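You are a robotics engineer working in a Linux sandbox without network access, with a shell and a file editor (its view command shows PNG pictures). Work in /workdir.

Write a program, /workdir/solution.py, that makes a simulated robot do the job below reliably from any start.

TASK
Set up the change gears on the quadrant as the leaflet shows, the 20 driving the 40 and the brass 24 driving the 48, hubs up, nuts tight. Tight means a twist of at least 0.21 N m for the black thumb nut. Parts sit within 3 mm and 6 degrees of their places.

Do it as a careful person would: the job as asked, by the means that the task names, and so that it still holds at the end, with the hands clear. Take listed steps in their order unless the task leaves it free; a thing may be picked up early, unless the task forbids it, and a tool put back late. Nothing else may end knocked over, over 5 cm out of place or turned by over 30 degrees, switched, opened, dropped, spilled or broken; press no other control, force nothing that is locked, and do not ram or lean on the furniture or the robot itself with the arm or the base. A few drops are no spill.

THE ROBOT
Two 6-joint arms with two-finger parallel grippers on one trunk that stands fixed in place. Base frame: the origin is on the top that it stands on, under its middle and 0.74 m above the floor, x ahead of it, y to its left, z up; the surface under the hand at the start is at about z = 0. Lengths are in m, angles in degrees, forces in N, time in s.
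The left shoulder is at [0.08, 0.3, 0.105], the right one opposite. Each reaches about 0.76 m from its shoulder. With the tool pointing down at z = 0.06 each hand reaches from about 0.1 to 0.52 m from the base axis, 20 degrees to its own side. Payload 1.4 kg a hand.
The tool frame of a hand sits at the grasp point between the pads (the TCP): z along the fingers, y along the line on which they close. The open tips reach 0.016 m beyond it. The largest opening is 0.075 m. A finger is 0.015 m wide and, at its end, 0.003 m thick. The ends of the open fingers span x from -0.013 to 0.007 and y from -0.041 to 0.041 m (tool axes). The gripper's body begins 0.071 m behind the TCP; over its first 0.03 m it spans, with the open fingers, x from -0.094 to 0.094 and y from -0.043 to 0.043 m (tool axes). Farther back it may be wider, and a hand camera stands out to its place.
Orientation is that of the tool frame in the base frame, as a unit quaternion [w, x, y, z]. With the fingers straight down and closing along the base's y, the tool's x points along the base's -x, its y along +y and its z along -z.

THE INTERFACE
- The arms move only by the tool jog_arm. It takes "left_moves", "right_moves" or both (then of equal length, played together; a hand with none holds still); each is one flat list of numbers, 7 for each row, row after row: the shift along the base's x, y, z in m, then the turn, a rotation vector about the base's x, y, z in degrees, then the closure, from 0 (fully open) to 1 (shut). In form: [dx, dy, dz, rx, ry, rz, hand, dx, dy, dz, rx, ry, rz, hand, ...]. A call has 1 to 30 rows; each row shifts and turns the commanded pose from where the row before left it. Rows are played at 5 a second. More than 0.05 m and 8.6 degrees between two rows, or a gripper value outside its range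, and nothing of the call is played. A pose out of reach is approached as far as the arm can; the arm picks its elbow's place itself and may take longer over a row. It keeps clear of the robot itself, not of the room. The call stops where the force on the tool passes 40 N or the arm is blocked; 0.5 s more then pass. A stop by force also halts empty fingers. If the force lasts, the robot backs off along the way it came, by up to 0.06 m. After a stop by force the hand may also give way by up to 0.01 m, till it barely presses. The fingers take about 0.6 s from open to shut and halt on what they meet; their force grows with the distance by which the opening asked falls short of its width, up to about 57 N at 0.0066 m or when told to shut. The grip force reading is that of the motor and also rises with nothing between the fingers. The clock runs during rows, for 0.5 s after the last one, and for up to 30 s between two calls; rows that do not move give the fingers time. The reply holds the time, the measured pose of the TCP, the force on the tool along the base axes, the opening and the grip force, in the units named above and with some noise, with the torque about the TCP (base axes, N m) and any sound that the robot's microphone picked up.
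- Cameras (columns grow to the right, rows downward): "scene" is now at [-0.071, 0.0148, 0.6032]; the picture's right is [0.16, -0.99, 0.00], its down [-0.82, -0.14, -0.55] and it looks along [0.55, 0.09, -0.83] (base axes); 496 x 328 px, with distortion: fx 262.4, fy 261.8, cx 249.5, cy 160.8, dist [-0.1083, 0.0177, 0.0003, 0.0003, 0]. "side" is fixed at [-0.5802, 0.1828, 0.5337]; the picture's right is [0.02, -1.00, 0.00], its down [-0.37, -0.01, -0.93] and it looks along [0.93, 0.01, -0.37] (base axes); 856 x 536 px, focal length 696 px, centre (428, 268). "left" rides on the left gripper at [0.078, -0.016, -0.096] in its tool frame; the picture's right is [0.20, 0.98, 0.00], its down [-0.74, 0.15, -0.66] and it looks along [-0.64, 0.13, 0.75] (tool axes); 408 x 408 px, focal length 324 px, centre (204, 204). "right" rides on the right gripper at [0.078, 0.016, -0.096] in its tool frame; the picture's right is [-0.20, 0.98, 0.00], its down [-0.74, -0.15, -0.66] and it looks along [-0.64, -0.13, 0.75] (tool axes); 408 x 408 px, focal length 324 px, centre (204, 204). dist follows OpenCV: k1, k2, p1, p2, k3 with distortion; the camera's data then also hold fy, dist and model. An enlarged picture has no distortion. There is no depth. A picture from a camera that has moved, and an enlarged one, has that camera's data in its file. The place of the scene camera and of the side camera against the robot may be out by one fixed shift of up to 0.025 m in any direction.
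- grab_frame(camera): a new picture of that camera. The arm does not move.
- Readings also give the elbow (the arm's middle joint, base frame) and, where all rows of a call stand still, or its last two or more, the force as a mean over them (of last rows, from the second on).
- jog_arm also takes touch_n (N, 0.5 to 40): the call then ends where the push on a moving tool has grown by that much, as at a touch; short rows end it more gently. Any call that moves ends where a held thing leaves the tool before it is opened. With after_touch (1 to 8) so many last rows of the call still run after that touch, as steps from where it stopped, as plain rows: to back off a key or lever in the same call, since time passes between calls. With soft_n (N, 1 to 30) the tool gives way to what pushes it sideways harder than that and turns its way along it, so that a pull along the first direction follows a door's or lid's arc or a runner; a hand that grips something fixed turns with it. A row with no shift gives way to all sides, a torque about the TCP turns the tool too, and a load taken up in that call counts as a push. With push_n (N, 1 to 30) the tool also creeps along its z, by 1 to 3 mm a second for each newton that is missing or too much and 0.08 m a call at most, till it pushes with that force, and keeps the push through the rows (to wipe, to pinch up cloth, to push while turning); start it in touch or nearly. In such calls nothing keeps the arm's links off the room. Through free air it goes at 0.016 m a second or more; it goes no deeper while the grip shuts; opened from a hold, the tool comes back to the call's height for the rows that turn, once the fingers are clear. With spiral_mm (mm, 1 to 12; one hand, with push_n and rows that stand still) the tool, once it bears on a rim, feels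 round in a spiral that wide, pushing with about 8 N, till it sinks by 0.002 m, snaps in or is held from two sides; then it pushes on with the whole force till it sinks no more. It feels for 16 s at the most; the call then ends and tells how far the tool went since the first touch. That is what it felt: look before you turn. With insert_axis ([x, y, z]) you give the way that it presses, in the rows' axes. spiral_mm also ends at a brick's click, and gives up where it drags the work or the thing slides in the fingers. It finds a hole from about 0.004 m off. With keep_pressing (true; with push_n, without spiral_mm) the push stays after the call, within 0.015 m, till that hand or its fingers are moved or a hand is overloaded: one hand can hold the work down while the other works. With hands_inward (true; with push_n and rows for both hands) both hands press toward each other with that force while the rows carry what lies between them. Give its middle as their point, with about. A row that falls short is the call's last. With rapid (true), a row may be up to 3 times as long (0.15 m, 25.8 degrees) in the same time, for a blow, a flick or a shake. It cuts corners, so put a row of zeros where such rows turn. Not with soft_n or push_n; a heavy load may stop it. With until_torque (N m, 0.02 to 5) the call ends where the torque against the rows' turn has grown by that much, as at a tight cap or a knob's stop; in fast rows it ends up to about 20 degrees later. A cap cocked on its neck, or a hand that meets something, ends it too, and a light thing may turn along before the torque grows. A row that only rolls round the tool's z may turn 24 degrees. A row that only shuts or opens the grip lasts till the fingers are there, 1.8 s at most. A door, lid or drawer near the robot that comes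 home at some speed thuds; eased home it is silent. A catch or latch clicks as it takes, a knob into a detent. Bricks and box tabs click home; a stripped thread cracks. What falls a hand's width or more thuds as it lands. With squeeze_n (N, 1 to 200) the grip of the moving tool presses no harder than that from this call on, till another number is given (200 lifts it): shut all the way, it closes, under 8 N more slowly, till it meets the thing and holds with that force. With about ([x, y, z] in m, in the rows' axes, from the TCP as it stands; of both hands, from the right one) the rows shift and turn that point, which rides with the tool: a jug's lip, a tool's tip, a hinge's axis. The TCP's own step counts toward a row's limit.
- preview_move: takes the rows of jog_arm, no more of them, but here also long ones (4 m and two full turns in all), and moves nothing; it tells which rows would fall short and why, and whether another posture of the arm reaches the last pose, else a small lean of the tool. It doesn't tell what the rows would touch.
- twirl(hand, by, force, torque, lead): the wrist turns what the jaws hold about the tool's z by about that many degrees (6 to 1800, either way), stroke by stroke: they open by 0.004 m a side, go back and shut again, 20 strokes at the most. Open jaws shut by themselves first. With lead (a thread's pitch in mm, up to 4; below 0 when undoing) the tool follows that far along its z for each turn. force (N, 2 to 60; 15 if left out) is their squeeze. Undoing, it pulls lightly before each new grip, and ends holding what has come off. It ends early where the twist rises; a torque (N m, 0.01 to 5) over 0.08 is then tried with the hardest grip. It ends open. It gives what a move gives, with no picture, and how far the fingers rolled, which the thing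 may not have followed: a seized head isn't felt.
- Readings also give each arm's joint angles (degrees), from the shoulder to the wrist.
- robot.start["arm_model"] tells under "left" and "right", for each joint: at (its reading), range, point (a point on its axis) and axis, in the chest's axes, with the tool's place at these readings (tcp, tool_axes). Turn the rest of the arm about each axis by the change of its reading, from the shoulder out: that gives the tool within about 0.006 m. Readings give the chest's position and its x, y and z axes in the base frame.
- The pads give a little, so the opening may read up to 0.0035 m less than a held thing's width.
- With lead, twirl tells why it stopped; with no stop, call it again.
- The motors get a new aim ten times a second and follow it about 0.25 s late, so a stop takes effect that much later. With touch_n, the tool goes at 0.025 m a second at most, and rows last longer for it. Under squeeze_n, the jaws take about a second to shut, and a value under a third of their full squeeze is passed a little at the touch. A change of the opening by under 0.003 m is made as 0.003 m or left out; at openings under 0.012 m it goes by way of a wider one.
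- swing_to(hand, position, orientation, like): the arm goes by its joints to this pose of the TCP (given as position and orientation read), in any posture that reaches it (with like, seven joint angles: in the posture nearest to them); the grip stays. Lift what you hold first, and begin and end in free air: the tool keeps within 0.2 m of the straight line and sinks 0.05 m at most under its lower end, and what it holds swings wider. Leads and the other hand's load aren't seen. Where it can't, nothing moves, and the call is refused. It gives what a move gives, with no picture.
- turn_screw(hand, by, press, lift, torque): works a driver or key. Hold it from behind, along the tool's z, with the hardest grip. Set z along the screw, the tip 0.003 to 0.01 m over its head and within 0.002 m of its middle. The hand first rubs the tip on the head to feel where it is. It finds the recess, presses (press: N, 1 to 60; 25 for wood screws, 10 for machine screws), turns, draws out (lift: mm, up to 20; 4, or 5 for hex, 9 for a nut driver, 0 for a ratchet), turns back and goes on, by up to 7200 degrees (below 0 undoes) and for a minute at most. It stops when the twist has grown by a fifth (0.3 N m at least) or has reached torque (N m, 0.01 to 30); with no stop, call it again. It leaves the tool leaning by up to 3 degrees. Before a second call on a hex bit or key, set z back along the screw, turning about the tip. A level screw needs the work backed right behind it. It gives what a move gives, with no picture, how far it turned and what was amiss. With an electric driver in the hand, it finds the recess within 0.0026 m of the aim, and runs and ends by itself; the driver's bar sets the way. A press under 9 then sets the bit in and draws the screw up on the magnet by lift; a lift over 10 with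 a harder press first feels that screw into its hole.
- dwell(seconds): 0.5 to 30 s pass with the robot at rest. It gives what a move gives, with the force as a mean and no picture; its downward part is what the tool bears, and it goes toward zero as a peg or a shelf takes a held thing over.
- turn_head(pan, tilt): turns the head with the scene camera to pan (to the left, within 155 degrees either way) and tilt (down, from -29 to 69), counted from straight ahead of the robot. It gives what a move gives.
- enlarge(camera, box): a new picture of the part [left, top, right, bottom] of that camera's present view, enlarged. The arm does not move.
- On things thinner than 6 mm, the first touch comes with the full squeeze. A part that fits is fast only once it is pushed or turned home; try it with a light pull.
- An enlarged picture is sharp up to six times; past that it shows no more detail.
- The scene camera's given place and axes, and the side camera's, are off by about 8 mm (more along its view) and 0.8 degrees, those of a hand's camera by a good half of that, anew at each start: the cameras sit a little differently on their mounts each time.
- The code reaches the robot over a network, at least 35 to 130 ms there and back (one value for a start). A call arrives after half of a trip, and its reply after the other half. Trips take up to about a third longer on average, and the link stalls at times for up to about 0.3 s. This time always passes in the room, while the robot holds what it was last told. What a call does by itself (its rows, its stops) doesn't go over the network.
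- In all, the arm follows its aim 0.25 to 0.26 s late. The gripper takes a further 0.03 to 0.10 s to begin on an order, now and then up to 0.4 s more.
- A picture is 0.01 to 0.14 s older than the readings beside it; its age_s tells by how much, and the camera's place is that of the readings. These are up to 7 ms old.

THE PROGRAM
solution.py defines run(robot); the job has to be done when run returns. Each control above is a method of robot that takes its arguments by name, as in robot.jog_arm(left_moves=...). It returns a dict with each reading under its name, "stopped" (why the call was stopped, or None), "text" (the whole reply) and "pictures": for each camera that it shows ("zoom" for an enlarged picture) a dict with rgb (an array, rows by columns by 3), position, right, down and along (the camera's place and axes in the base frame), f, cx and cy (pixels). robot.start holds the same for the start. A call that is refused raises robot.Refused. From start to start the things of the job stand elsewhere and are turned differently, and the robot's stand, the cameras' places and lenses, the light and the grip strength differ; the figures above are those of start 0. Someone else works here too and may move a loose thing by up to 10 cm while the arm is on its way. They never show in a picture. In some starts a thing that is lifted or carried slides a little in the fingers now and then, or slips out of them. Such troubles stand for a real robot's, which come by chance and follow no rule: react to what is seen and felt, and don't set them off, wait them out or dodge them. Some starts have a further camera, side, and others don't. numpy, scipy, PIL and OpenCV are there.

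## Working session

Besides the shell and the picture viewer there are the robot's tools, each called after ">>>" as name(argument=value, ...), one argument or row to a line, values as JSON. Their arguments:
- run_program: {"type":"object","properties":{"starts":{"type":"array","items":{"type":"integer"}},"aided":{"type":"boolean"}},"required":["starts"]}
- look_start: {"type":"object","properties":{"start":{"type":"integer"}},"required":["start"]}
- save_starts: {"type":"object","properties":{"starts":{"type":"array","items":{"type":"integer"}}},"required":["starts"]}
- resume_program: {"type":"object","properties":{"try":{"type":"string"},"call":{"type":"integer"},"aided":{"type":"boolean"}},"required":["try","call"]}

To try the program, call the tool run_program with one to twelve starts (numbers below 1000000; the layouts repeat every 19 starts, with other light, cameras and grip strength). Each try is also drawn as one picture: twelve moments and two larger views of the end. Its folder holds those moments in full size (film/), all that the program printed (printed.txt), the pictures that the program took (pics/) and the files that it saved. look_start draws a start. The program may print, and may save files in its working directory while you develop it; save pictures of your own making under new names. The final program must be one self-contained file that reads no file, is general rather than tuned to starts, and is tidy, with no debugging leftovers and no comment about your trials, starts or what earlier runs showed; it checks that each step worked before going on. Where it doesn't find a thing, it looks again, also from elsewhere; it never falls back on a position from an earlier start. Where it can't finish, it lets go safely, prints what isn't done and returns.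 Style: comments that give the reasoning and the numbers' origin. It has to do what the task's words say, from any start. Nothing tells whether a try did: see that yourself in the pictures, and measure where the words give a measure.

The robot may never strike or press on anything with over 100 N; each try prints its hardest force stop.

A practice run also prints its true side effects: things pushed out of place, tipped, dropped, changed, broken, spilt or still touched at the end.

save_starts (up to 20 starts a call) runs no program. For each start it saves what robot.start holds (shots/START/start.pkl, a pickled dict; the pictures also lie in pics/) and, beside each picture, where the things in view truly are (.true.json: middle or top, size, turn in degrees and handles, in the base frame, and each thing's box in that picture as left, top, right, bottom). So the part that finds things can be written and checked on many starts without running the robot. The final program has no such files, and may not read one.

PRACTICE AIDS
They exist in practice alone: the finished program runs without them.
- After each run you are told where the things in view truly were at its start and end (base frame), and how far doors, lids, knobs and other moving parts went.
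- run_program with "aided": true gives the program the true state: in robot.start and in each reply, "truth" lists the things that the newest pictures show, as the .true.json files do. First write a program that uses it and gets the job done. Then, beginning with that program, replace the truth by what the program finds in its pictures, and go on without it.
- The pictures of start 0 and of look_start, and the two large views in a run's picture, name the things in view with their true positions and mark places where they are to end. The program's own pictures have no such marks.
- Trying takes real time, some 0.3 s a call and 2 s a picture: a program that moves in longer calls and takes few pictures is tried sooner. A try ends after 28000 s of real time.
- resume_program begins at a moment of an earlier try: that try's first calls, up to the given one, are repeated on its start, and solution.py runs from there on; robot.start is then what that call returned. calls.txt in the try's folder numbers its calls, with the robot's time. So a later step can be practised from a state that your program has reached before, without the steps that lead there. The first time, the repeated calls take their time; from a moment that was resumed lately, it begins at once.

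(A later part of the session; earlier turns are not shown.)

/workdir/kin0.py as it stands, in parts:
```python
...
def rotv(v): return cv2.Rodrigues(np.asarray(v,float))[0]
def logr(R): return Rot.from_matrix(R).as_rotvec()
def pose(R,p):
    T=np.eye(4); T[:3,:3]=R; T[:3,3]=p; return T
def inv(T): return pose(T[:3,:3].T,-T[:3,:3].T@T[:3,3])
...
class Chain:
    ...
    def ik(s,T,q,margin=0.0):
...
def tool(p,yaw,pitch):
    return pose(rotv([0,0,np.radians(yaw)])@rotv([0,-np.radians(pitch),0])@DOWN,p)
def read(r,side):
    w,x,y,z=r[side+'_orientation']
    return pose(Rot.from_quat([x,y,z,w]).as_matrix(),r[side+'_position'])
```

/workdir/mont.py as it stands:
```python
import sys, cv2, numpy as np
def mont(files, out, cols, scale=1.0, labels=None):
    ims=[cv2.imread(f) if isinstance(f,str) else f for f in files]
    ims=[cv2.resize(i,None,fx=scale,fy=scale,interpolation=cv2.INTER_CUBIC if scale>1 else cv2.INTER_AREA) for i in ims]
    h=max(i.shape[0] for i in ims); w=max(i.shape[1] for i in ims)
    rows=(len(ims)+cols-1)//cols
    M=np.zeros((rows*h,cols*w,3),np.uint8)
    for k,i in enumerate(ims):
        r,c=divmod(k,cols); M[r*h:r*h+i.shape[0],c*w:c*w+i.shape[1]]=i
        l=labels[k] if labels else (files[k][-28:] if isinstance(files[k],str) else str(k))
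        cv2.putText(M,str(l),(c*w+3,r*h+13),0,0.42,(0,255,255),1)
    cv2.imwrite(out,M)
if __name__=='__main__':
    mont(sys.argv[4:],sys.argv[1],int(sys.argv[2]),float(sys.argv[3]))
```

```bash
cd /workdir; python3 - <<'EOF'
import json,glob,pickle,numpy as np
for s in (0,19,38,2,21,40):
    t=json.load(open(f'/workdir/shots/{s}/pics/000_scene.true.json'))['things']
    d=pickle.load(open(f'shots/{s}/start.pkl','rb'))
    print(s,[(x['centre'][:2],x['yaw']) for x in t[:3]],d['left_position'],d['head pan, tilt'],{c:(p['rgb'].shape[:2],p['f']) for c,p in d['pictures'].items()})
for s in range(19):
    d=pickle.load(open(f'shots/{s}/start.pkl','rb'))
    print(s,d['left_position'],d['right_position'],d['chest position'],{c:(p['rgb'].shape[:2],p['f']) for c,p in d['pictures'].items() if c!='right'}, d['pictures']['scene']['dist'][:2])
    
al={}
for f in glob.glob('shots/*/pics/*.true.json'):
    for x in json.load(open(f))['things']: al.setdefault(x['name'],x)
for k,v in al.items(): print(k,v['size'],v['foot_top_z'],[a for a in v if a not in ('name','centre','size','yaw','tilt','foot_top_z','box')])
EOF
```

```text
0 [([0.324, 0.422], -97.0), ([0.242, -0.023], -142.0), ([0.4, 0.309], 38.0)] [0.3939, 0.2971, 0.1172] [9.5, 56.4] {'scene': ((328, 496), 262.4), 'right': ((408, 408), 323.8), 'left': ((408, 408), 323.8), 'side': ((536, 856), 695.9)}
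19 [([0.324, 0.422], -97.0), ([0.242, -0.023], -142.0), ([0.4, 0.309], 38.0)] [0.3935, 0.2971, 0.117] [7.9, 48.4] {'scene': ((328, 496), 262.0), 'right': ((408, 408), 323.8), 'left': ((408, 408), 323.8), 'side': ((536, 856), 736.3)}
38 [([0.324, 0.422], -97.0), ([0.242, -0.023], -142.0), ([0.4, 0.309], 38.0)] [0.3941, 0.2971, 0.117] [15.9, 56.7] {'scene': ((328, 496), 264.5), 'right': ((408, 408), 323.8), 'left': ((408, 408), 323.8), 'side': ((536, 856), 736.3)}
2 [([0.518, 0.07], 59.0), ([0.226, 0.031], -146.0), ([0.279, 0.346], -106.0)] [0.3975, 0.2964, 0.1146] [7.8, 61.4] {'scene': ((328, 496), 275.6), 'right': ((408, 408), 323.8), 'left': ((408, 408), 323.8), 'side': ((536, 856), 736.3)}
21 [([0.518, 0.07], 59.0), ([0.226, 0.031], -146.0), ([0.279, 0.346], -106.0)] [0.3979, 0.2965, 0.1146] [9.3, 59.2] {'scene': ((328, 496), 262.9), 'right': ((408, 408), 323.8), 'left': ((408, 408), 323.8), 'side': ((536, 856), 641.5)}
40 [([0.518, 0.07], 59.0), ([0.226, 0.031], -146.0), ([0.279, 0.346], -106.0)] [0.3979, 0.2964, 0.1147] [10.8, 59.9] {'scene': ((328, 496), 239.2), 'right': ((408, 408), 323.8), 'left': ((408, 408), 323.8), 'side': ((536, 856), 736.3)}
0 [0.3939, 0.2971, 0.1172] [0.3054, -0.2967, 0.1245] [-0.0001, 0.0001, 0.1051] {'scene': ((328, 496), 262.4), 'left': ((408, 408), 323.8), 'side': ((536, 856), 695.9)} [-0.1083  0.0177]
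1 [0.3977, 0.2964, 0.1158] [0.2989, -0.2429, 0.124] [-0.0001, 0.0001, 0.1051] {'scene': ((328, 496), 298.9), 'left': ((408, 408), 323.8), 'side': ((536, 856), 736.3)} [-0.1083  0.0177]
2 [0.3975, 0.2964, 0.1146] [0.3059, -0.2969, 0.1299] [-0.0001, 0.0002, 0.1049] {'scene': ((328, 496), 275.6), 'left': ((408, 408), 323.8), 'side': ((536, 856), 736.3)} [-0.1083  0.0177]
3 [0.3981, 0.2963, 0.1034] [0.3069, -0.2968, 0.124] [-0.0001, 0.0001, 0.105] {'scene': ((328, 496), 274.3), 'left': ((408, 408), 323.8), 'side': ((536, 856), 697.7)} [-0.1083  0.0177]
4 [0.2134, 0.6198, 0.1088] [0.3883, -0.2204, 0.1183] [0.0001, -0.0002, 0.1049] {'scene': ((328, 496), 265.2), 'left': ((408, 408), 323.8), 'side': ((536, 856), 736.3)} [-0.1083  0.0177]
5 [0.3991, 0.2966, 0.1104] [0.3065, -0.2974, 0.1239] [0.0001, -0.0001, 0.105] {'scene': ((328, 496), 251.7), 'left': ((408, 408), 323.8), 'side': ((536, 856), 721.7)} [-0.1083  0.0177]
6 [0.3982, 0.2969, 0.1165] [0.3063, -0.2967, 0.1228] [-0.0001, 0.0001, 0.1051] {'scene': ((328, 496), 268.3), 'left': ((408, 408), 323.8), 'side': ((536, 856), 736.3)} [-0.1083  0.0177]
7 [0.397, 0.297, 0.1159] [0.3061, -0.2951, 0.1238] [0.0, -0.0, 0.1052] {'scene': ((328, 496), 263.4), 'left': ((408, 408), 323.8), 'side': ((536, 856), 736.3)} [-0.1083  0.0177]
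8 [0.3968, 0.2964, 0.1157] [0.3061, -0.2972, 0.1235] [0.0, 0.0, 0.105] {'scene': ((328, 496), 253.5), 'left': ((408, 408), 323.8), 'side': ((536, 856), 650.0)} [-0.1083  0.0177]
9 [0.3974, 0.2965, 0.1246] [0.2986, -0.2421, 0.1271] [0.0001, 0.0001, 0.1048] {'scene': ((328, 496), 259.1), 'left': ((408, 408), 323.8), 'side': ((536, 856), 736.3)} [-0.1083  0.0177]
10 [0.2115, 0.6208, 0.1047] [0.3068, -0.2965, 0.124] [-0.0001, -0.0001, 0.1051] {'scene': ((328, 496), 244.5), 'left': ((408, 408), 323.8), 'side': ((536, 856), 734.7)} [-0.1083  0.0177]
11 [0.3963, 0.296, 0.1102] [0.3868, -0.2212, 0.119] [-0.0, 0.0, 0.1049] {'scene': ((328, 496), 263.4), 'left': ((408, 408), 323.8), 'side': ((536, 856), 736.3)} [-0.1083  0.0177]
12 [0.3959, 0.2966, 0.1201] [0.3067, -0.2972, 0.1239] [-0.0001, 0.0, 0.1048] {'scene': ((328, 496), 254.9), 'left': ((408, 408), 323.8), 'side': ((536, 856), 736.3)} [-0.1083  0.0177]
13 [0.3987, 0.2966, 0.1113] [0.3876, -0.2205, 0.1183] [-0.0, -0.0002, 0.1049] {'scene': ((328, 496), 289.4), 'left': ((408, 408), 323.8), 'side': ((536, 856), 736.3)} [-0.1083  0.0177]
14 [0.2056, 0.6222, 0.1152] [0.3062, -0.297, 0.1239] [0.0001, 0.0001, 0.105] {'scene': ((328, 496), 276.6), 'left': ((408, 408), 323.8), 'side': ((536, 856), 736.3)} [-0.1083  0.0177]
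15 [0.3962, 0.2967, 0.1149] [0.2992, -0.2421, 0.1302] [0.0001, -0.0002, 0.1052] {'scene': ((328, 496), 298.2), 'left': ((408, 408), 323.8), 'side': ((536, 856), 736.3)} [-0.1083  0.0177]
16 [0.3969, 0.2965, 0.1226] [0.3049, -0.2973, 0.1271] [0.0001, -0.0, 0.105] {'scene': ((328, 496), 255.4), 'left': ((408, 408), 323.8), 'side': ((536, 856), 736.3)} [-0.1083  0.0177]
17 [0.3994, 0.2966, 0.1164] [0.388, -0.2206, 0.1186] [0.0, 0.0001, 0.1049] {'scene': ((328, 496), 233.9), 'left': ((408, 408), 323.8), 'side': ((536, 856), 631.8)} [-0.1083  0.0177]
18 [0.3982, 0.2968, 0.1222] [0.3074, -0.2971, 0.1797] [-0.0001, 0.0002, 0.1052] {'scene': ((328, 496), 240.1), 'left': ((408, 408), 323.8), 'side': ((536, 856), 736.3)} [-0.1083  0.0177]
keyed bush [0.026, 0.026, 0.044] [0.0, 0.044] []
gear washer [0.028, 0.028, 0.005] [0.02, 0.025] []
twenty tooth gear [0.044, 0.044, 0.02] [0.0, 0.02] []
forty tooth gear [0.084, 0.084, 0.02] [0.0, 0.02] []
twenty-four tooth gear [0.052, 0.052, 0.02] [0.0, 0.02] []
forty-eight tooth gear [0.1, 0.1, 0.02] [0.0, 0.02] []
red gear spacer [0.032, 0.032, 0.02] [0.0, 0.02] []
black thumb nut [0.028, 0.028, 0.018] [0.0, 0.018] []
peg strip [0.14, 0.044, 0.024] [0.0, 0.024] []
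thirty-two tooth gear [0.068, 0.068, 0.02] [0.0, 0.02] []
gear leaflet [0.42, 0.193, 0.265] [0.0, 0.265] []
```

```bash
cd /workdir; cat > exp_base.py <<'EOF'
class Arm:
    def __init__(s,robot,side):
        s.robot=robot; s.side=side; s.c=Chain(robot.start,side); s.r=robot.start; s.log=[]
        s.base=s.c.pt[0][:2]; s.grip=0; s.cmd=s.T.copy()
    @property
    def T(s): return read(s.r,s.side)
    @property
    def q(s): return np.radians(s.r[s.side+'_joint angles'])[J]
    def az(s,p): return np.degrees(np.arctan2(p[1]-s.base[1],p[0]-s.base[0]))
    def jog(s,rows,**k):
        for i in range(0,len(rows),30):
            s.r=s.robot.jog_arm(**{s.side+'_moves':[float(v) for row in rows[i:i+30] for v in row]},**k)
            if s.r['stopped']: print('STOP',s.r['stopped']); s.cmd=s.T; break
        return s.r
    def rows(s,Ts):
        out=[]
        for T in Ts:
            out.append([*(T[:3,3]-s.cmd[:3,3]),*np.degrees(logr(T[:3,:3]@s.cmd[:3,:3].T)),s.grip]); s.cmd=T.copy()
        return out
    def line(s,T,step=0.04,**k):
        d=T[:3,3]-s.cmd[:3,3]; w=logr(T[:3,:3]@s.cmd[:3,:3].T); A=s.cmd.copy()
        n=int(max(np.linalg.norm(d)/step,np.degrees(np.linalg.norm(w))/8))+1
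        return s.jog(s.rows([pose(rotv(w*t)@A[:3,:3],A[:3,3]+d*t) for t in np.arange(1,n+1)/n]),**k)
    def ok(s,T): return s.c.ik(T,s.q,0.03)[1]
    def pic(s,tag,P=None,rad=None,cam=None):
        cam=cam or s.side
        if P is None: r=s.robot.grab_frame(camera=cam); p=r['pictures'][cam]
        else:
            o=s.T; loc=np.array([0.078,-0.016 if s.side=='left' else 0.016,-0.096]); sg=1 if s.side=='left' else -1
            Rc=np.array([[.2*sg,.98,0],[-.74,.15*sg,-.66],[-.64,.13*sg,.75]])
            v=Rc@(o[:3,:3].T@(np.array(P)-o[:3,3])-loc); u=204+324*v[:2]/v[2]; h=min(203,max(34,324*rad/v[2])); u=np.clip(u,h,408-h)
            r=s.robot.enlarge(camera=cam,box=[int(u[0]-h),int(u[1]-h),int(u[0]+h),int(u[1]+h)]); p=r['pictures']['zoom']
        s.log.append(dict(tag=tag,pic=p,r={a:b for a,b in s.r.items() if a!='pictures'},truth=r.get('truth')))
        return p
EOF
cat > exp1.py <<'EOF'
def run(robot):
    a=Arm(robot,'left'); Q=np.array([0.39,0.17,0.06])
    p=a.T[:3,3].copy(); p[2]=0.17
    a.line(tool(p,a.az(p),20))
    rng=np.random.default_rng(1); n=0
    while n<22:
        yaw=a.az(Q)+rng.uniform(-75,75); pitch=rng.uniform(-15,28)
        T=tool([0,0,0],yaw,pitch); d=rng.uniform(0.17,0.27)
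        v=np.array([0.078,-0.016,-0.096])+d*np.array([-.64+.12,.13,.75+.1])
        T[:3,3]=Q-T[:3,:3]@v
        if T[2,3]<0.135 or not a.ok(T): continue
        a.line(T); a.jog([[0]*7]); n+=1
        a.pic('quad',Q,0.105)
    pickle.dump((robot.start,a.log),open('log.pkl','wb'))
    for t in robot.start['truth']:
        P=np.array(t['centre'])
        if t['name']=='peg strip': continue
        for dy,pitch in ((0,0),(0,15),(0,30),(0,45)):
            T=tool([0,0,0],a.az(P)+dy,pitch); v=np.array([0.078,-0.016,-0.096])+0.19*np.array([-.64+.2,.13,.75+.15])
            T[:3,3]=P-T[:3,:3]@v; T[2,3]=max(T[2,3],0.09)
            if a.ok(T): break
        else: print('no',t); continue
        p=a.T[:3,3].copy(); p[2]=0.17; a.line(tool(p,a.az(p),25))
        p=T[:3,3].copy(); p[2]=0.17; a.line(tool(p,a.az(p),25))
        a.line(T); a.jog([[0]*7])
        a.pic(t['name']+' full'); a.pic(t['name'],P,max(t['size'])*0.55+0.014)
    pickle.dump((robot.start,a.log),open('log.pkl','wb'))
EOF
cat kin0.py exp_base.py exp1.py > solution.py
```

```text
(no output)
```

>>> run_program(
  starts=[0,6],
  aided=true,
)

```text
start 0: the program ran to its end; ended at 151 s after 157 calls; force stops 0; side effects: none; picture: runs/006_start0/film.png
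truly, at the start (base frame, m): keyed bush middle [0.324, 0.422, 0.022], turned -97.0 degrees; gear washer middle [0.242, -0.023, 0.023], turned -142.0 degrees; keyed bush middle [0.4, 0.309, 0.022], turned 38.0 degrees; gear washer middle [0.204, -0.053, 0.023], turned -142.0 degrees; keyed bush middle [0.333, 0.273, 0.022], turned 61.0 degrees; gear washer middle [0.167, -0.083, 0.023], turned -142.0 degrees; twenty tooth gear middle [0.574, 0.445, 0.01], turned 73.0 degrees; forty tooth gear middle [0.496, 0.365, 0.01], turned 119.0 degrees; twenty-four tooth gear middle [0.517, 0.132, 0.01], turned 42.0 degrees; forty-eight tooth gear middle [0.325, -0.085, 0.01], turned -126.0 degrees; red gear spacer middle [0.179, -0.182, 0.01], turned -141.0 degrees; red gear spacer middle [0.449, 0.045, 0.01], turned -76.0 degrees; black thumb nut middle [0.287, 0.034, 0.009], turned 21.0 degrees; black thumb nut middle [0.395, -0.002, 0.009], turned -144.0 degrees; black thumb nut middle [0.252, -0.162, 0.009], turned 41.0 degrees; peg strip middle [0.204, -0.053, 0.012], turned -142.0 degrees
truly, at the end (base frame, m): keyed bush middle [0.324, 0.422, 0.022], turned -97.0 degrees; gear washer middle [0.242, -0.023, 0.023], turned -142.0 degrees; keyed bush middle [0.4, 0.309, 0.022], turned 38.0 degrees; gear washer middle [0.204, -0.053, 0.023], turned -142.0 degrees; keyed bush middle [0.333, 0.273, 0.022], turned 61.0 degrees; gear washer middle [0.167, -0.083, 0.023], turned -142.0 degrees; twenty tooth gear middle [0.59, 0.392, 0.01], turned 75.0 degrees; forty tooth gear middle [0.496, 0.365, 0.01], turned 119.0 degrees; twenty-four tooth gear middle [0.517, 0.132, 0.01], turned 42.0 degrees; forty-eight tooth gear middle [0.325, -0.085, 0.01], turned -126.0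 degrees; red gear spacer middle [0.179, -0.182, 0.01], turned -141.0 degrees; red gear spacer middle [0.449, 0.045, 0.01], turned -76.0 degrees; black thumb nut middle [0.287, 0.034, 0.009], turned 21.0 degrees; black thumb nut middle [0.395, -0.002, 0.009], turned -144.0 degrees; black thumb nut middle [0.252, -0.162, 0.009], turned 41.0 degrees; peg strip middle [0.204, -0.053, 0.012], turned -142.0 degrees

start 6: the program ran to its end; ended at 147 s after 157 calls; force stops 0; side effects: none; picture: runs/006_start6/film.png
truly, at the start (base frame, m): keyed bush middle [0.33, 0.271, 0.022], turned -42.0 degrees; gear washer middle [0.25, 0.004, 0.023], turned -132.0 degrees; keyed bush middle [0.511, 0.29, 0.022], turned 158.0 degrees; gear washer middle [0.218, -0.031, 0.023], turned -132.0 degrees; keyed bush middle [0.607, 0.235, 0.022], turned 24.0 degrees; gear washer middle [0.186, -0.067, 0.023], turned -132.0 degrees; twenty tooth gear middle [0.441, 0.599, 0.01], turned -154.0 degrees; forty tooth gear middle [0.234, 0.246, 0.01], turned -65.0 degrees; twenty-four tooth gear middle [0.526, 0.094, 0.01], turned -32.0 degrees; forty-eight tooth gear middle [0.379, -0.019, 0.01], turned 115.0 degrees; red gear spacer middle [0.343, -0.199, 0.01], turned -23.0 degrees; red gear spacer middle [0.257, -0.097, 0.01], turned 84.0 degrees; black thumb nut middle [0.16, 0.029, 0.009], turned -13.0 degrees; black thumb nut middle [0.195, 0.111, 0.009], turned -5.0 degrees; black thumb nut middle [0.289, 0.159, 0.009], turned -113.0 degrees; peg strip middle [0.218, -0.031, 0.012], turned -132.0 degrees
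truly, at the end (base frame, m): keyed bush middle [0.33, 0.271, 0.022], turned -42.0 degrees; gear washer middle [0.25, 0.004, 0.023], turned -132.0 degrees; keyed bush middle [0.511, 0.29, 0.022], turned 158.0 degrees; gear washer middle [0.218, -0.031, 0.023], turned -132.0 degrees; keyed bush middle [0.607, 0.235, 0.022], turned 24.0 degrees; gear washer middle [0.186, -0.067, 0.023], turned -132.0 degrees; twenty tooth gear middle [0.441, 0.599, 0.01], turned -154.0 degrees; forty tooth gear middle [0.234, 0.246, 0.01], turned -65.0 degrees; twenty-four tooth gear middle [0.526, 0.094, 0.01], turned -32.0 degrees; forty-eight tooth gear middle [0.379, -0.019, 0.01], turned 115.0 degrees; red gear spacer middle [0.343, -0.199, 0.01], turned -23.0 degrees; red gear spacer middle [0.257, -0.097, 0.01], turned 84.0 degrees; black thumb nut middle [0.16, 0.029, 0.009], turned -13.0 degrees; black thumb nut middle [0.195, 0.111, 0.009], turned -5.0 degrees; black thumb nut middle [0.289, 0.159, 0.009], turned -113.0 degrees; peg strip middle [0.218, -0.031, 0.012], turned -132.0 degrees
```

```bash
cd /workdir; ls runs; cat runs/*5_start0/printed.txt | cut -c1-200
```

```text
002_start1
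003_start0
004_start0
006_start0
006_start6cat: 'runs/*5_start0/printed.txt': No such file or directory
```

```bash
cd /workdir; cat runs/006_start0/printed.txt | cut -c1-200; python3 - <<'EOF'
import pickle
from mont import mont
st,log=pickle.load(open('runs/006_start0/log.pkl','rb'))
mont([l['pic']['rgb'][:,:,::-1] for l in log[:12]],'my/m1.png',4,1)
L=[l for l in log[22:] if 'full' not in l['tag']]
mont([l['pic']['rgb'][:,:,::-1] for l in L],'my/m2.png',4,1,[l['tag'] for l in L])
EOF
```

```text
(no output)
```

View /workdir/my/m1.png

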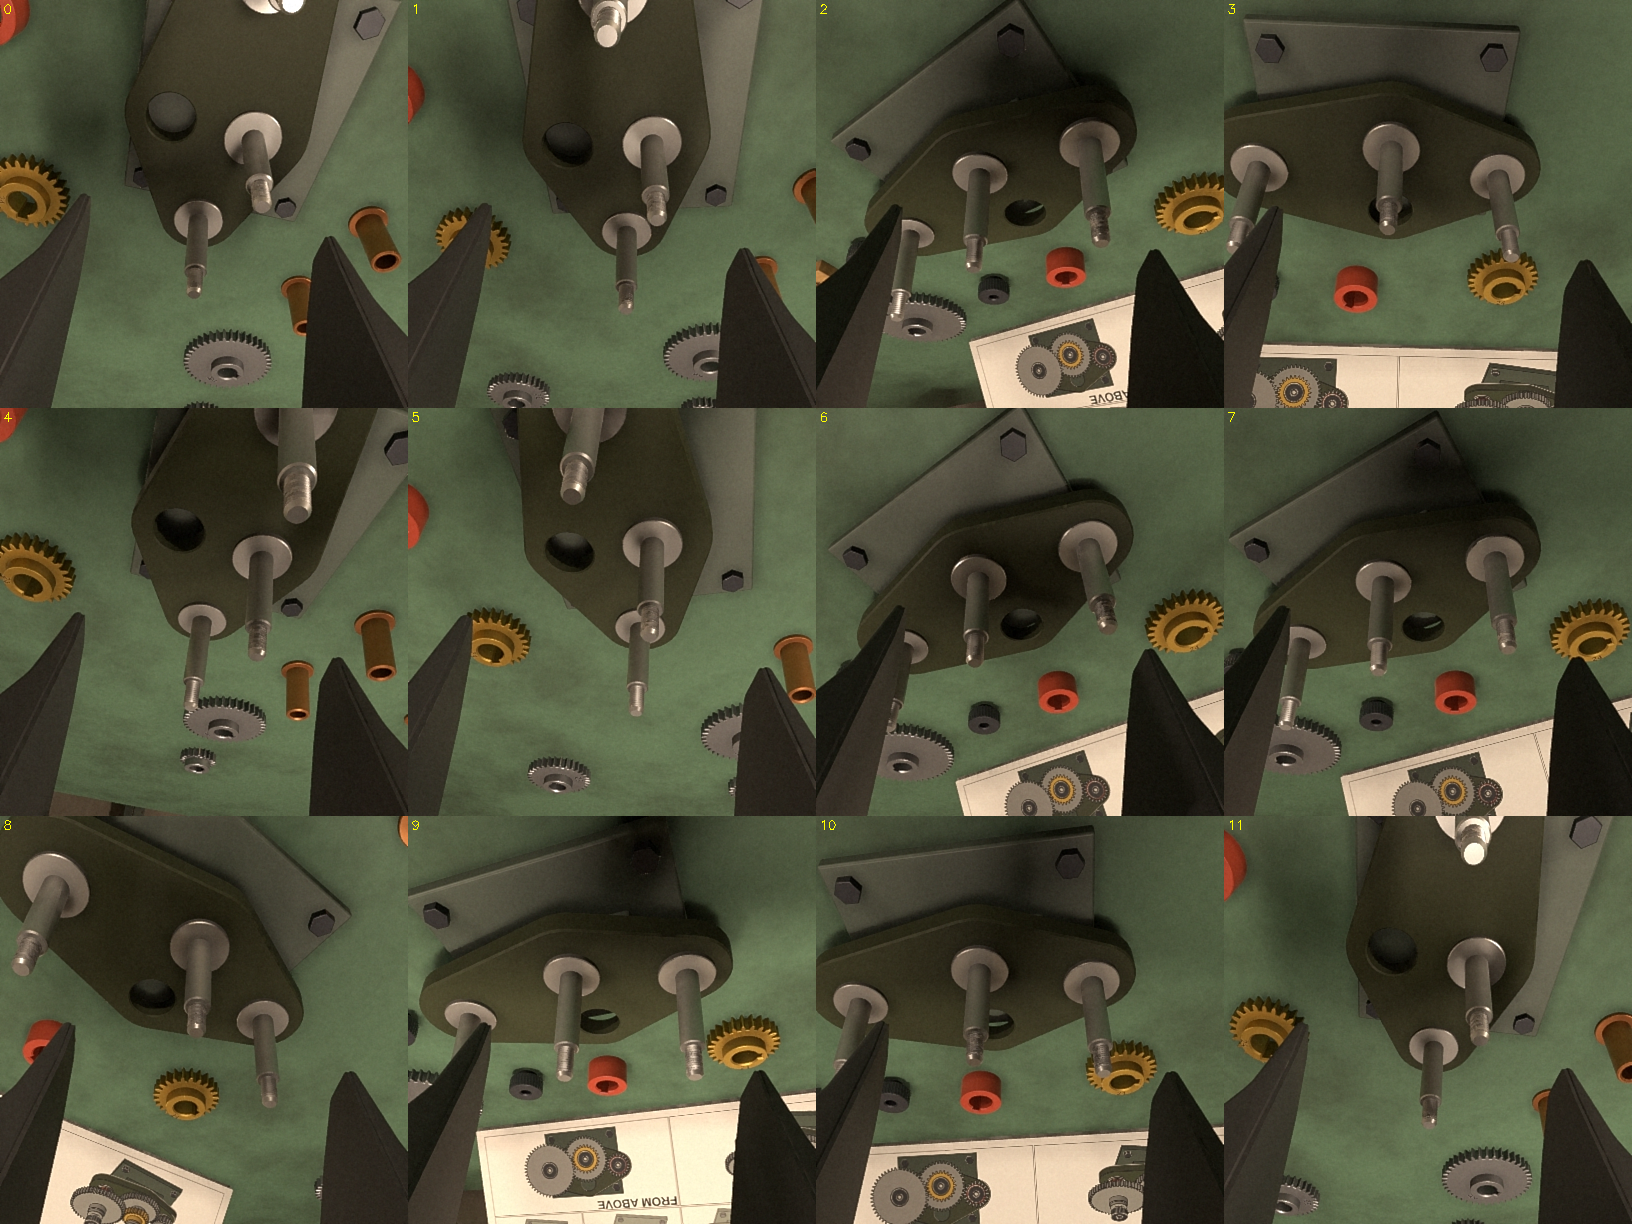

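View /workdir/my/m2.png

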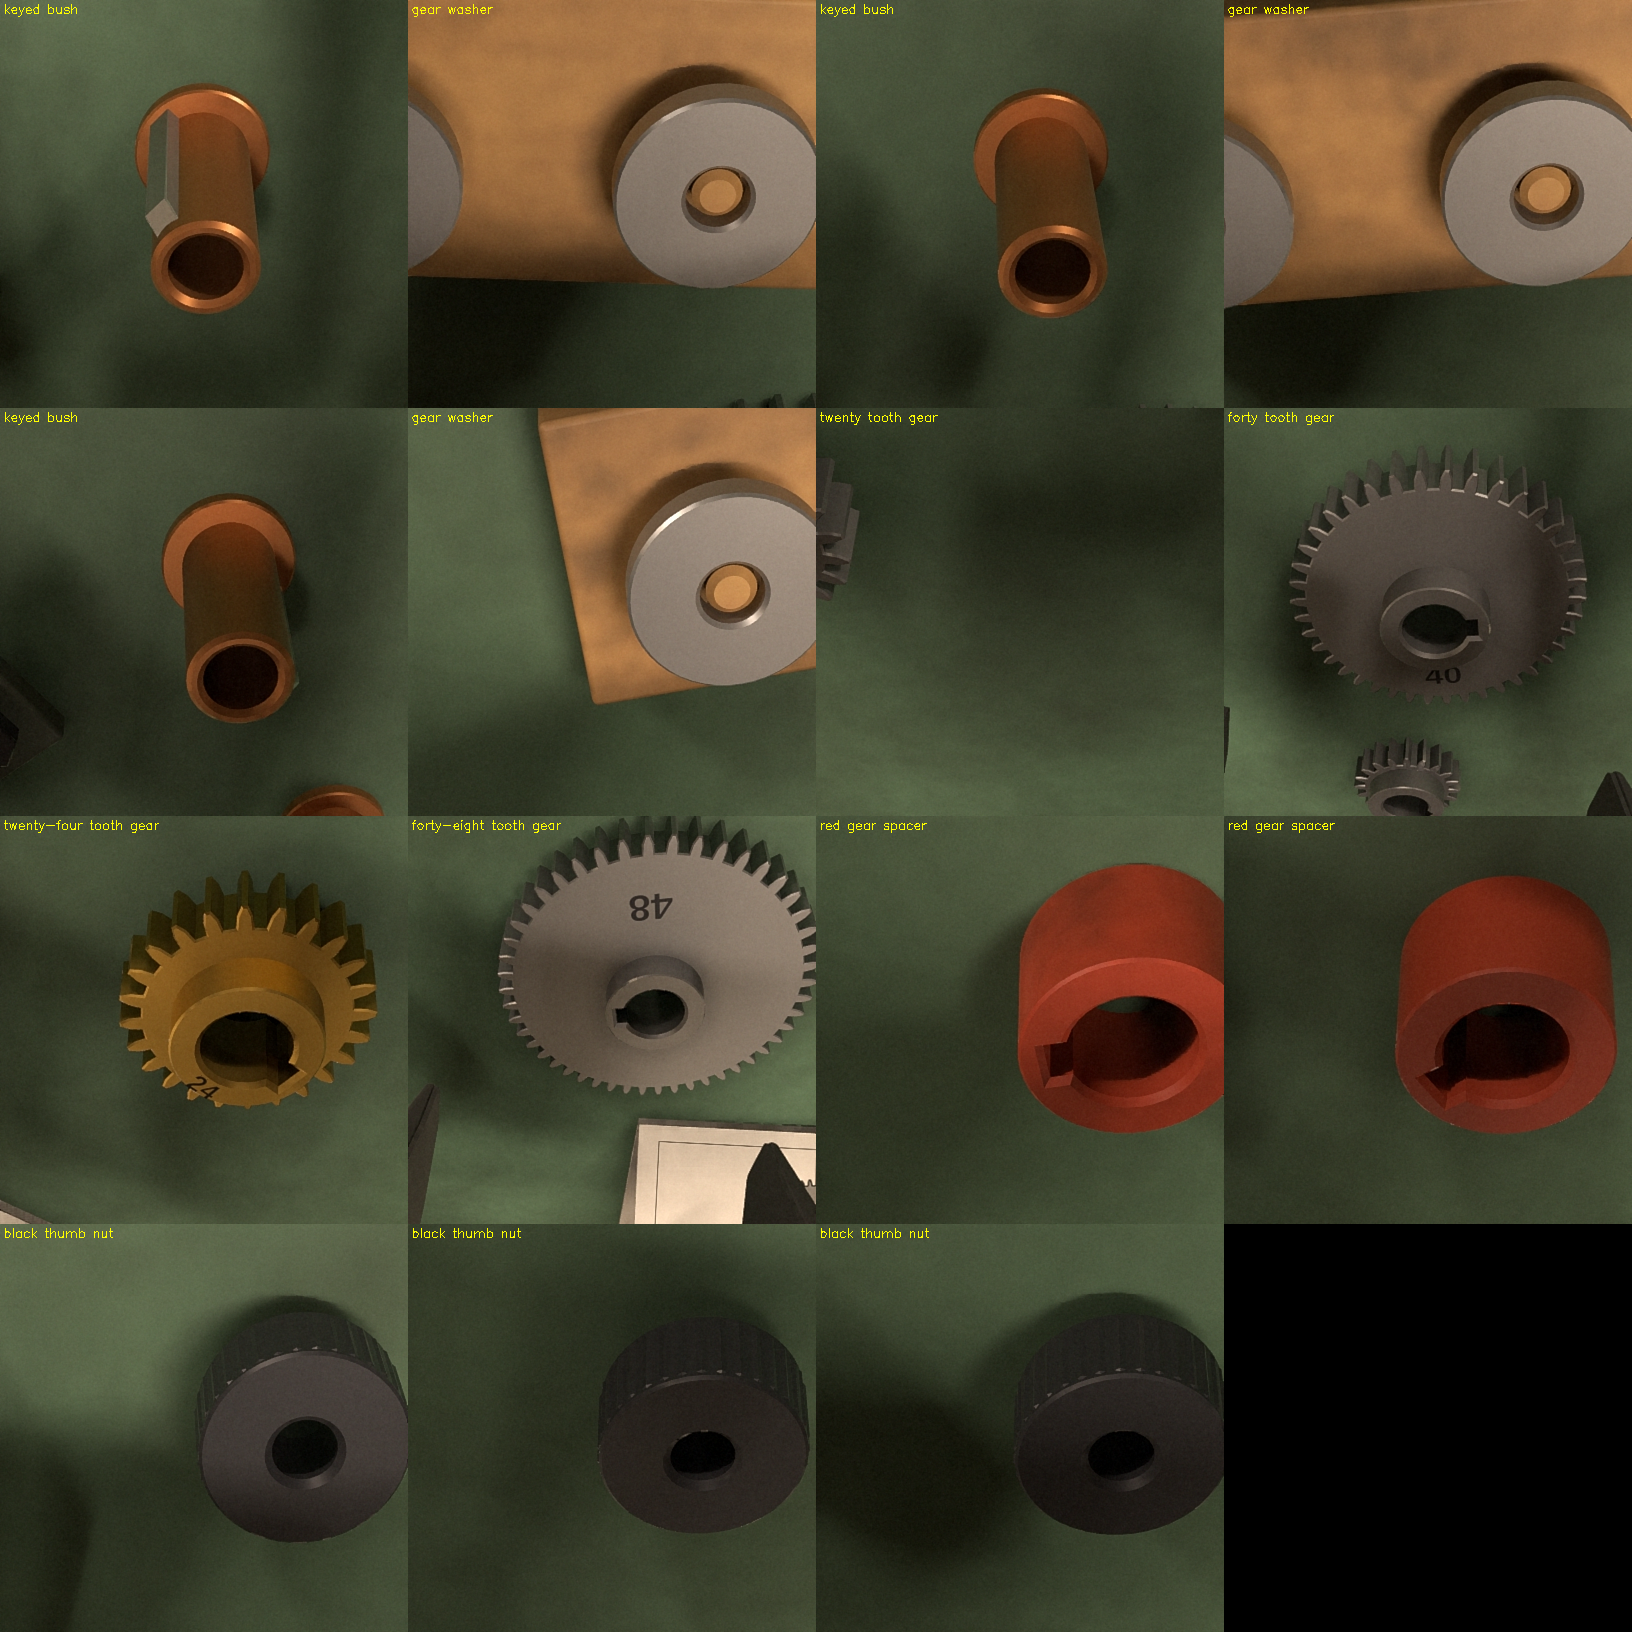

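```bash
cd /workdir; cat > fit0.py <<'EOF'
# offline fitter with free dimensions (mm units for shapes)
from kin0 import *
from scipy.optimize import least_squares
class View:
    def __init__(s,p):
        s.rgb=p['rgb']; s.f=p['f']; s.c=np.array([p['cx'],p['cy']])-0.5
        s.T=pose(Rot.from_matrix(np.array([p['right'],p['down'],p['along']]).T).as_matrix(),p['position'])
        s.img=np.sqrt(s.rgb.astype(np.float32)+4); s.g={}
    def px(s,X): return s.c+s.f*X[...,:2]/X[...,2:]
    def blur(s,sig):
        if sig not in s.g: s.g[sig]=cv2.GaussianBlur(s.img,(0,0),sig)
        return s.g[sig]
    def profile(s,u,n,t,sig):
        tg=np.c_[-n[:,1],n[:,0]]; v=0
        for k in (-1.5,0,1.5):
            P=((u+k*tg)[:,None]+n[:,None]*t[None,:,None]).astype(np.float32)
            v=v+cv2.remap(s.blur(sig),P[...,0],P[...,1],cv2.INTER_LINEAR,borderMode=cv2.BORDER_REPLICATE)/3
        return np.linalg.norm(np.gradient(v,t,axis=1),axis=2)
    def edges(s,u,n,w,sig=0.7):
        t=np.arange(-w-1,w+1.01,0.5); g=s.profile(u,n,t,sig)
        pk=np.zeros_like(g); pk[:,1:-1]=g[:,1:-1]*((g[:,1:-1]>=g[:,2:])&(g[:,1:-1]>g[:,:-2]))
        sc=np.minimum(pk,0.6)*np.exp(-0.5*(t/(0.7*w))**2); i=np.clip(sc.argmax(1),1,len(t)-2); k=np.arange(len(u))
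        a,b,c=g[k,i-1],g[k,i],g[k,i+1]; d=t[i]+0.25*(a-c)/np.minimum(a-2*b+c,-1e-6)
        return d,np.clip((pk[k,i]-0.08)/0.3,0,1)
def inside(prof,r,z):
    prof=np.asarray(prof,float); out=np.zeros(r.shape,bool)
    for (r0,z0),(r1,z1) in zip(prof,np.roll(prof,-1,0)):
        if z0!=z1: out^=((z0>z)!=(z1>z))&(r<r0+(z-z0)*(r1-r0)/(z1-z0))
    return out
STEP=np.r_[np.arange(0.8,6,0.6),np.arange(6,60,1.5)]
def hidden(P,eye,solids):
    d=eye-P; d/=np.linalg.norm(d,axis=1)[:,None]; X=P[:,None]+d[:,None]*STEP[None,:,None]; h=np.zeros(len(P),bool)
    for prof,c in solids:
        h|=inside(prof,np.hypot(X[...,0]-c[0],X[...,1]-c[1])+0.03,X[...,2]-c[2]).any(1)
    return h
def ring(r,z,c,n=48):
    a=np.arange(n)*2*np.pi/n
    return np.c_[r*np.cos(a),r*np.sin(a),z+0*a]+c,np.c_[-np.sin(a),np.cos(a),0*a]
def wall(r,z0,z1,c,eye,n=12):
    e=eye[:2]-c[:2]; a0=np.arctan2(e[1],e[0]); b=np.arccos(min(1,r/np.linalg.norm(e))); z=np.linspace(z0,z1,n)
    P=np.vstack([np.c_[r*np.cos(a0+s*b)+0*z,r*np.sin(a0+s*b)+0*z,z] for s in (-1,1)])+c
    return P,np.tile([0,0,1.],(len(P),1))
def move(T,x): return T@pose(rotv(np.radians(x[3:6])),x[:3])
def project(v,T,P,D):
    X=P@T[:3,:3].T+T[:3,3]; u=v.px(X); t=v.px(X+0.01*D@T[:3,:3].T)-u; t/=np.linalg.norm(t,axis=1)[:,None]
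    return u,np.c_[t[:,1],-t[:,0]]
def bundle(views,Ts,model,dims,free,ws,fixpose=(),masks=None,prior=None):
    """Ts: object->camera (mm). model(dims,eye,k)->P,D,solids"""
    dims=dict(dims); Ts=[T.copy() for T in Ts]
    for w in ws:
        nf=len(free); H=np.zeros((nf+6*len(views),)*2); g=np.zeros(len(H)); st=[]
        for k,(v,T) in enumerate(zip(views,Ts)):
            eye=inv(T)[:3,3]; P,D,sol=model(dims,eye,k); u,n=project(v,T,P,D)
            ok=~hidden(P,eye,sol)&(u>3).all(1)&(u<np.array(v.rgb.shape[1::-1])-4).all(1)
            if masks: ok[ok]&=~masks[k][u[ok,1].astype(int),u[ok,0].astype(int)]
            d,wt=v.edges(u[ok],n[ok],w,0.7 if w<5 else 1.3); wt=wt/(1+(d/(0.3*w))**2)**2
            Jm=np.zeros((ok.sum(),len(H)))
            for j,nm in enumerate(free):
                d2=dict(dims); d2[nm]+=0.01; Jm[:,j]=((project(v,T,*model(d2,eye,k)[:2])[0]-u)*n).sum(1)[ok]/0.01
            for j in range(6):
                if j in fixpose: continue
                x=np.zeros(6); x[j]=0.01; Jm[:,nf+6*k+j]=((project(v,move(T,x),P,D)[0]-u)*n).sum(1)[ok]/0.01
            H+=Jm.T@(Jm*wt[:,None]); g+=Jm.T@(wt*d); st.append((np.sqrt((wt*d*d).sum()/wt.sum()),wt.mean()))
        x=np.linalg.solve(H+np.eye(len(H))*(0.5 if w>4 else 0.05),g)
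        for j,nm in enumerate(free): dims[nm]+=x[j]
        Ts=[move(T,x[nf+6*k:nf+6*k+6]) for k,T in enumerate(Ts)]
    return Ts,dims,np.array(st)
def draw(v,T,model,dims,k=0,sc=1):
    im=cv2.resize(np.ascontiguousarray(v.rgb[:,:,::-1]),None,fx=sc,fy=sc,interpolation=cv2.INTER_CUBIC); eye=inv(T)[:3,3]; P,D,sol=model(dims,eye,k); u,n=project(v,T,P,D)
    for p in ((u[~hidden(P,eye,sol)]+0.5)*sc-0.5): cv2.circle(im,tuple((p*16).astype(int)),8,(255,255,0),-1,cv2.LINE_AA,4)
    return im
def mm(T): T=T.copy(); T[:3,3]*=1000; return T
EOF
python3 - <<'EOF'
from fit0 import *
st,log=pickle.load(open('runs/006_start0/log.pkl','rb'))
V=[View(l['pic']) for l in log[:22]]
obs={'C':{3:(34,168),9:(62,204),8:(56,66),10:(45,186)},'B':{3:(167,147),9:(163,159),4:(262,148),8:(199,130),0:(253,134)},'A':{3:(276,176),9:(280,158),4:(202,213),8:(263,205),0:(198,219)},
'Ct':{3:(11,247),4:(298,102),8:(22,152)},'Bt':{3:(164,229),9:(157,260),4:(258,247),8:(196,215)},'At':{3:(288,257),9:(287,257),4:(191,298),8:(269,287)}}
for k,o in obs.items():
    f=lambda X: np.concatenate([V[i].px(inv(V[i].T)[:3]@np.r_[X,1])-u for i,u in o.items()])
    r=least_squares(f,[.39,.17,.05]); print(k,(r.x*1e3).round(1),np.abs(r.fun).max().round(1))
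EOF
```

```text
C [322.7 108.7  41.6] 8.9
B [360.9 168.2  37.8] 7.9
A [414.6 199.3  36.7] 6.0
Ct [323.8 108.6  99.7] 6.0
Bt [365.2 169.5  99.8] 7.3
At [417.8 199.2  97.3] 5.0
```

```bash
cd /workdir; cat > q1.py <<'EOF'
from fit0 import *
from mont import mont
def qmodel(d,eye,k):
    cs=[np.array([d['ab'],0,0]),np.zeros(3),np.array([d['cx'],d['cy'],0])]
    P=[];sol=[]
    for c in cs:
        P+=[ring(d['rc'],d['zc'],c),ring(d['rc'],d['zb'],c),wall(d['rs'],2,d['zs']-2,c,eye,16),wall(d['rt'],d['zs']+4,d['zt']-2,c,eye,6),ring(d['rs']+0.1,0,c,16),ring(d['rtt'],d['zt'],c,16),ring(d['rs'],d['zs'],c,20)]
        sol.append(([(0,-4),(d['rc'],-4),(d['rc'],d['zc']),(d['rs'],d['zc']),(d['rs'],d['zs']),(d['rt'],d['zs']),(d['rt'],d['zt']-1),(d['rtt'],d['zt']),(0,d['zt'])],c))
    return np.vstack([p[0] for p in P]),np.vstack([p[1] for p in P]),sol
def fingermask():
    m=np.zeros((408,408),np.uint8)
    cv2.fillPoly(m,[np.array([(0,250),(75,185),(100,190),(55,408),(0,408)]),np.array([(320,228),(365,235),(408,300),(408,408),(290,408)])],1); return m>0
def init(v,guess):
    # collars: bright grey blobs; search the shift of the projected model that gives most edge
    best=None; T0=inv(mm(v.T))@guess
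    P,D,sol=qmodel(D0,inv(T0)[:3,3],0); ok=~hidden(P,inv(T0)[:3,3],sol); u,n=project(v,T0,P[ok],D[ok])
    I=v.blur(2.0).mean(2); gx=cv2.Sobel(I,cv2.CV_32F,1,0); gy=cv2.Sobel(I,cv2.CV_32F,0,1)
    for dx in range(-30,31,2):
        for dy in range(-30,31,2):
            w=np.clip((u+[dx,dy]).astype(int),0,407); s=np.minimum(np.abs(gx[w[:,1],w[:,0]]*n[:,0]+gy[w[:,1],w[:,0]]*n[:,1]),3).sum()
            if best is None or s>best[0]: best=(s,dx,dy)
    return pose(rotv([-best[2]/v.f,best[1]/v.f,0]),[0,0,0])@T0
D0=dict(ab=60,cx=-64,cy=-32,rc=14,zc=-0.3,zb=-3,rs=6,zs=45,rt=4,zt=62,rtt=3)
if __name__=='__main__':
    st,log=pickle.load(open('runs/006_start0/log.pkl','rb'))
    V=[View(l['pic']) for l in log[:22]]
    G=pose(rotv([0,0,np.radians(30)]),[362.5,168.5,38])
    Ts=[init(v,G) for v in V]; M=[fingermask()]*22
    Ts,d,s=bundle(V,Ts,qmodel,D0,[],[10,8,6,5],masks=M)
    Ts,d,s=bundle(V,Ts,qmodel,D0,[k for k in D0 if k not in('ab',)],[5,4,4,3,3,2,2,2,1.5,1.5],masks=M)
    print({k:round(v,2) for k,v in d.items()}, np.hypot(d['cx'],d['cy']),np.degrees(np.arctan2(d['cy'],d['cx']))); print(s.T.round(2))
    for v,T in zip(V,Ts):
        W=mm(v.T)@T; print(W[:3,3].round(1),np.degrees(logr(W[:3,:3])).round(2))
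    mont([draw(V[i],Ts[i],qmodel,d,sc=2) for i in (0,3,8,9)],'my/m1.png',2)
    pickle.dump((Ts,d),open('my/q0.pkl','wb'))
EOF
time python3 q1.py
```

```text
{'ab': 60, 'cx': np.float64(-63.99), 'cy': np.float64(-32.66), 'rc': np.float64(14.89), 'zc': np.float64(-0.75), 'zb': np.float64(-0.75), 'rs': np.float64(5.95), 'zs': np.float64(43.39), 'rt': np.float64(3.95), 'zt': np.float64(60.03), 'rtt': np.float64(2.9)} 71.83725150695416 -152.96237712286995
[[0.21 0.21 0.18 0.19 0.18 0.18 0.2  0.16 0.19 0.16 0.17 0.2  0.18 0.21
  0.2  0.18 0.18 0.17 0.19 0.18 0.19 0.19]
 [0.6  0.61 0.65 0.65 0.66 0.66 0.62 0.7  0.63 0.73 0.7  0.63 0.66 0.6
  0.59 0.66 0.65 0.68 0.64 0.66 0.65 0.63]]
[358.3 164.7  45.7] [ 0.7   3.62 29.45]
[358.5 167.6  44.4] [ 1.05  3.26 29.47]
[368.  166.2  43.1] [-0.18  2.75 29.73]
[362.6 168.9  41.7] [ 0.73  2.76 29.44]
[357.6 167.   42.1] [ 1.57  3.24 29.55]
[357.  170.5  40.8] [ 1.54  3.08 29.5 ]
[367.8 167.4  42.7] [ 0.35  2.86 29.64]
[366.6 165.8  43.1] [-0.06  2.77 29.71]
[360.5 170.2  41.4] [ 1.12  2.84 29.39]
[366.3 167.1  41.3] [-0.08  2.71 29.62]
[364.  167.6  41. ] [ 0.42  2.81 29.3 ]
[357.2 166.4  44.4] [ 1.08  3.42 29.48]
[358.  170.7  38.7] [ 1.9   2.94 29.6 ]
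[368.2 168.5  43.6] [ 0.9   2.83 29.65]
[359.1 169.4  41. ] [ 1.34  3.03 29.38]
[356.7 168.9  41.7] [ 1.54  3.12 29.51]
[362.8 171.2  40.1] [ 0.89  2.78 29.55]
[359.5 171.5  36.4] [ 1.56  2.73 29.33]
[364.4 170.8  42.8] [ 0.84  2.87 29.6 ]
[356.9 168.3  41.9] [ 1.77  3.14 29.64]
[357.8 171.6  40.8] [ 1.51  3.02 29.68]
[360.  171.5  39.5] [ 1.36  2.91 29.58]
real	0m5.873s
user	0m9.685s
sys	0m0.338s
```

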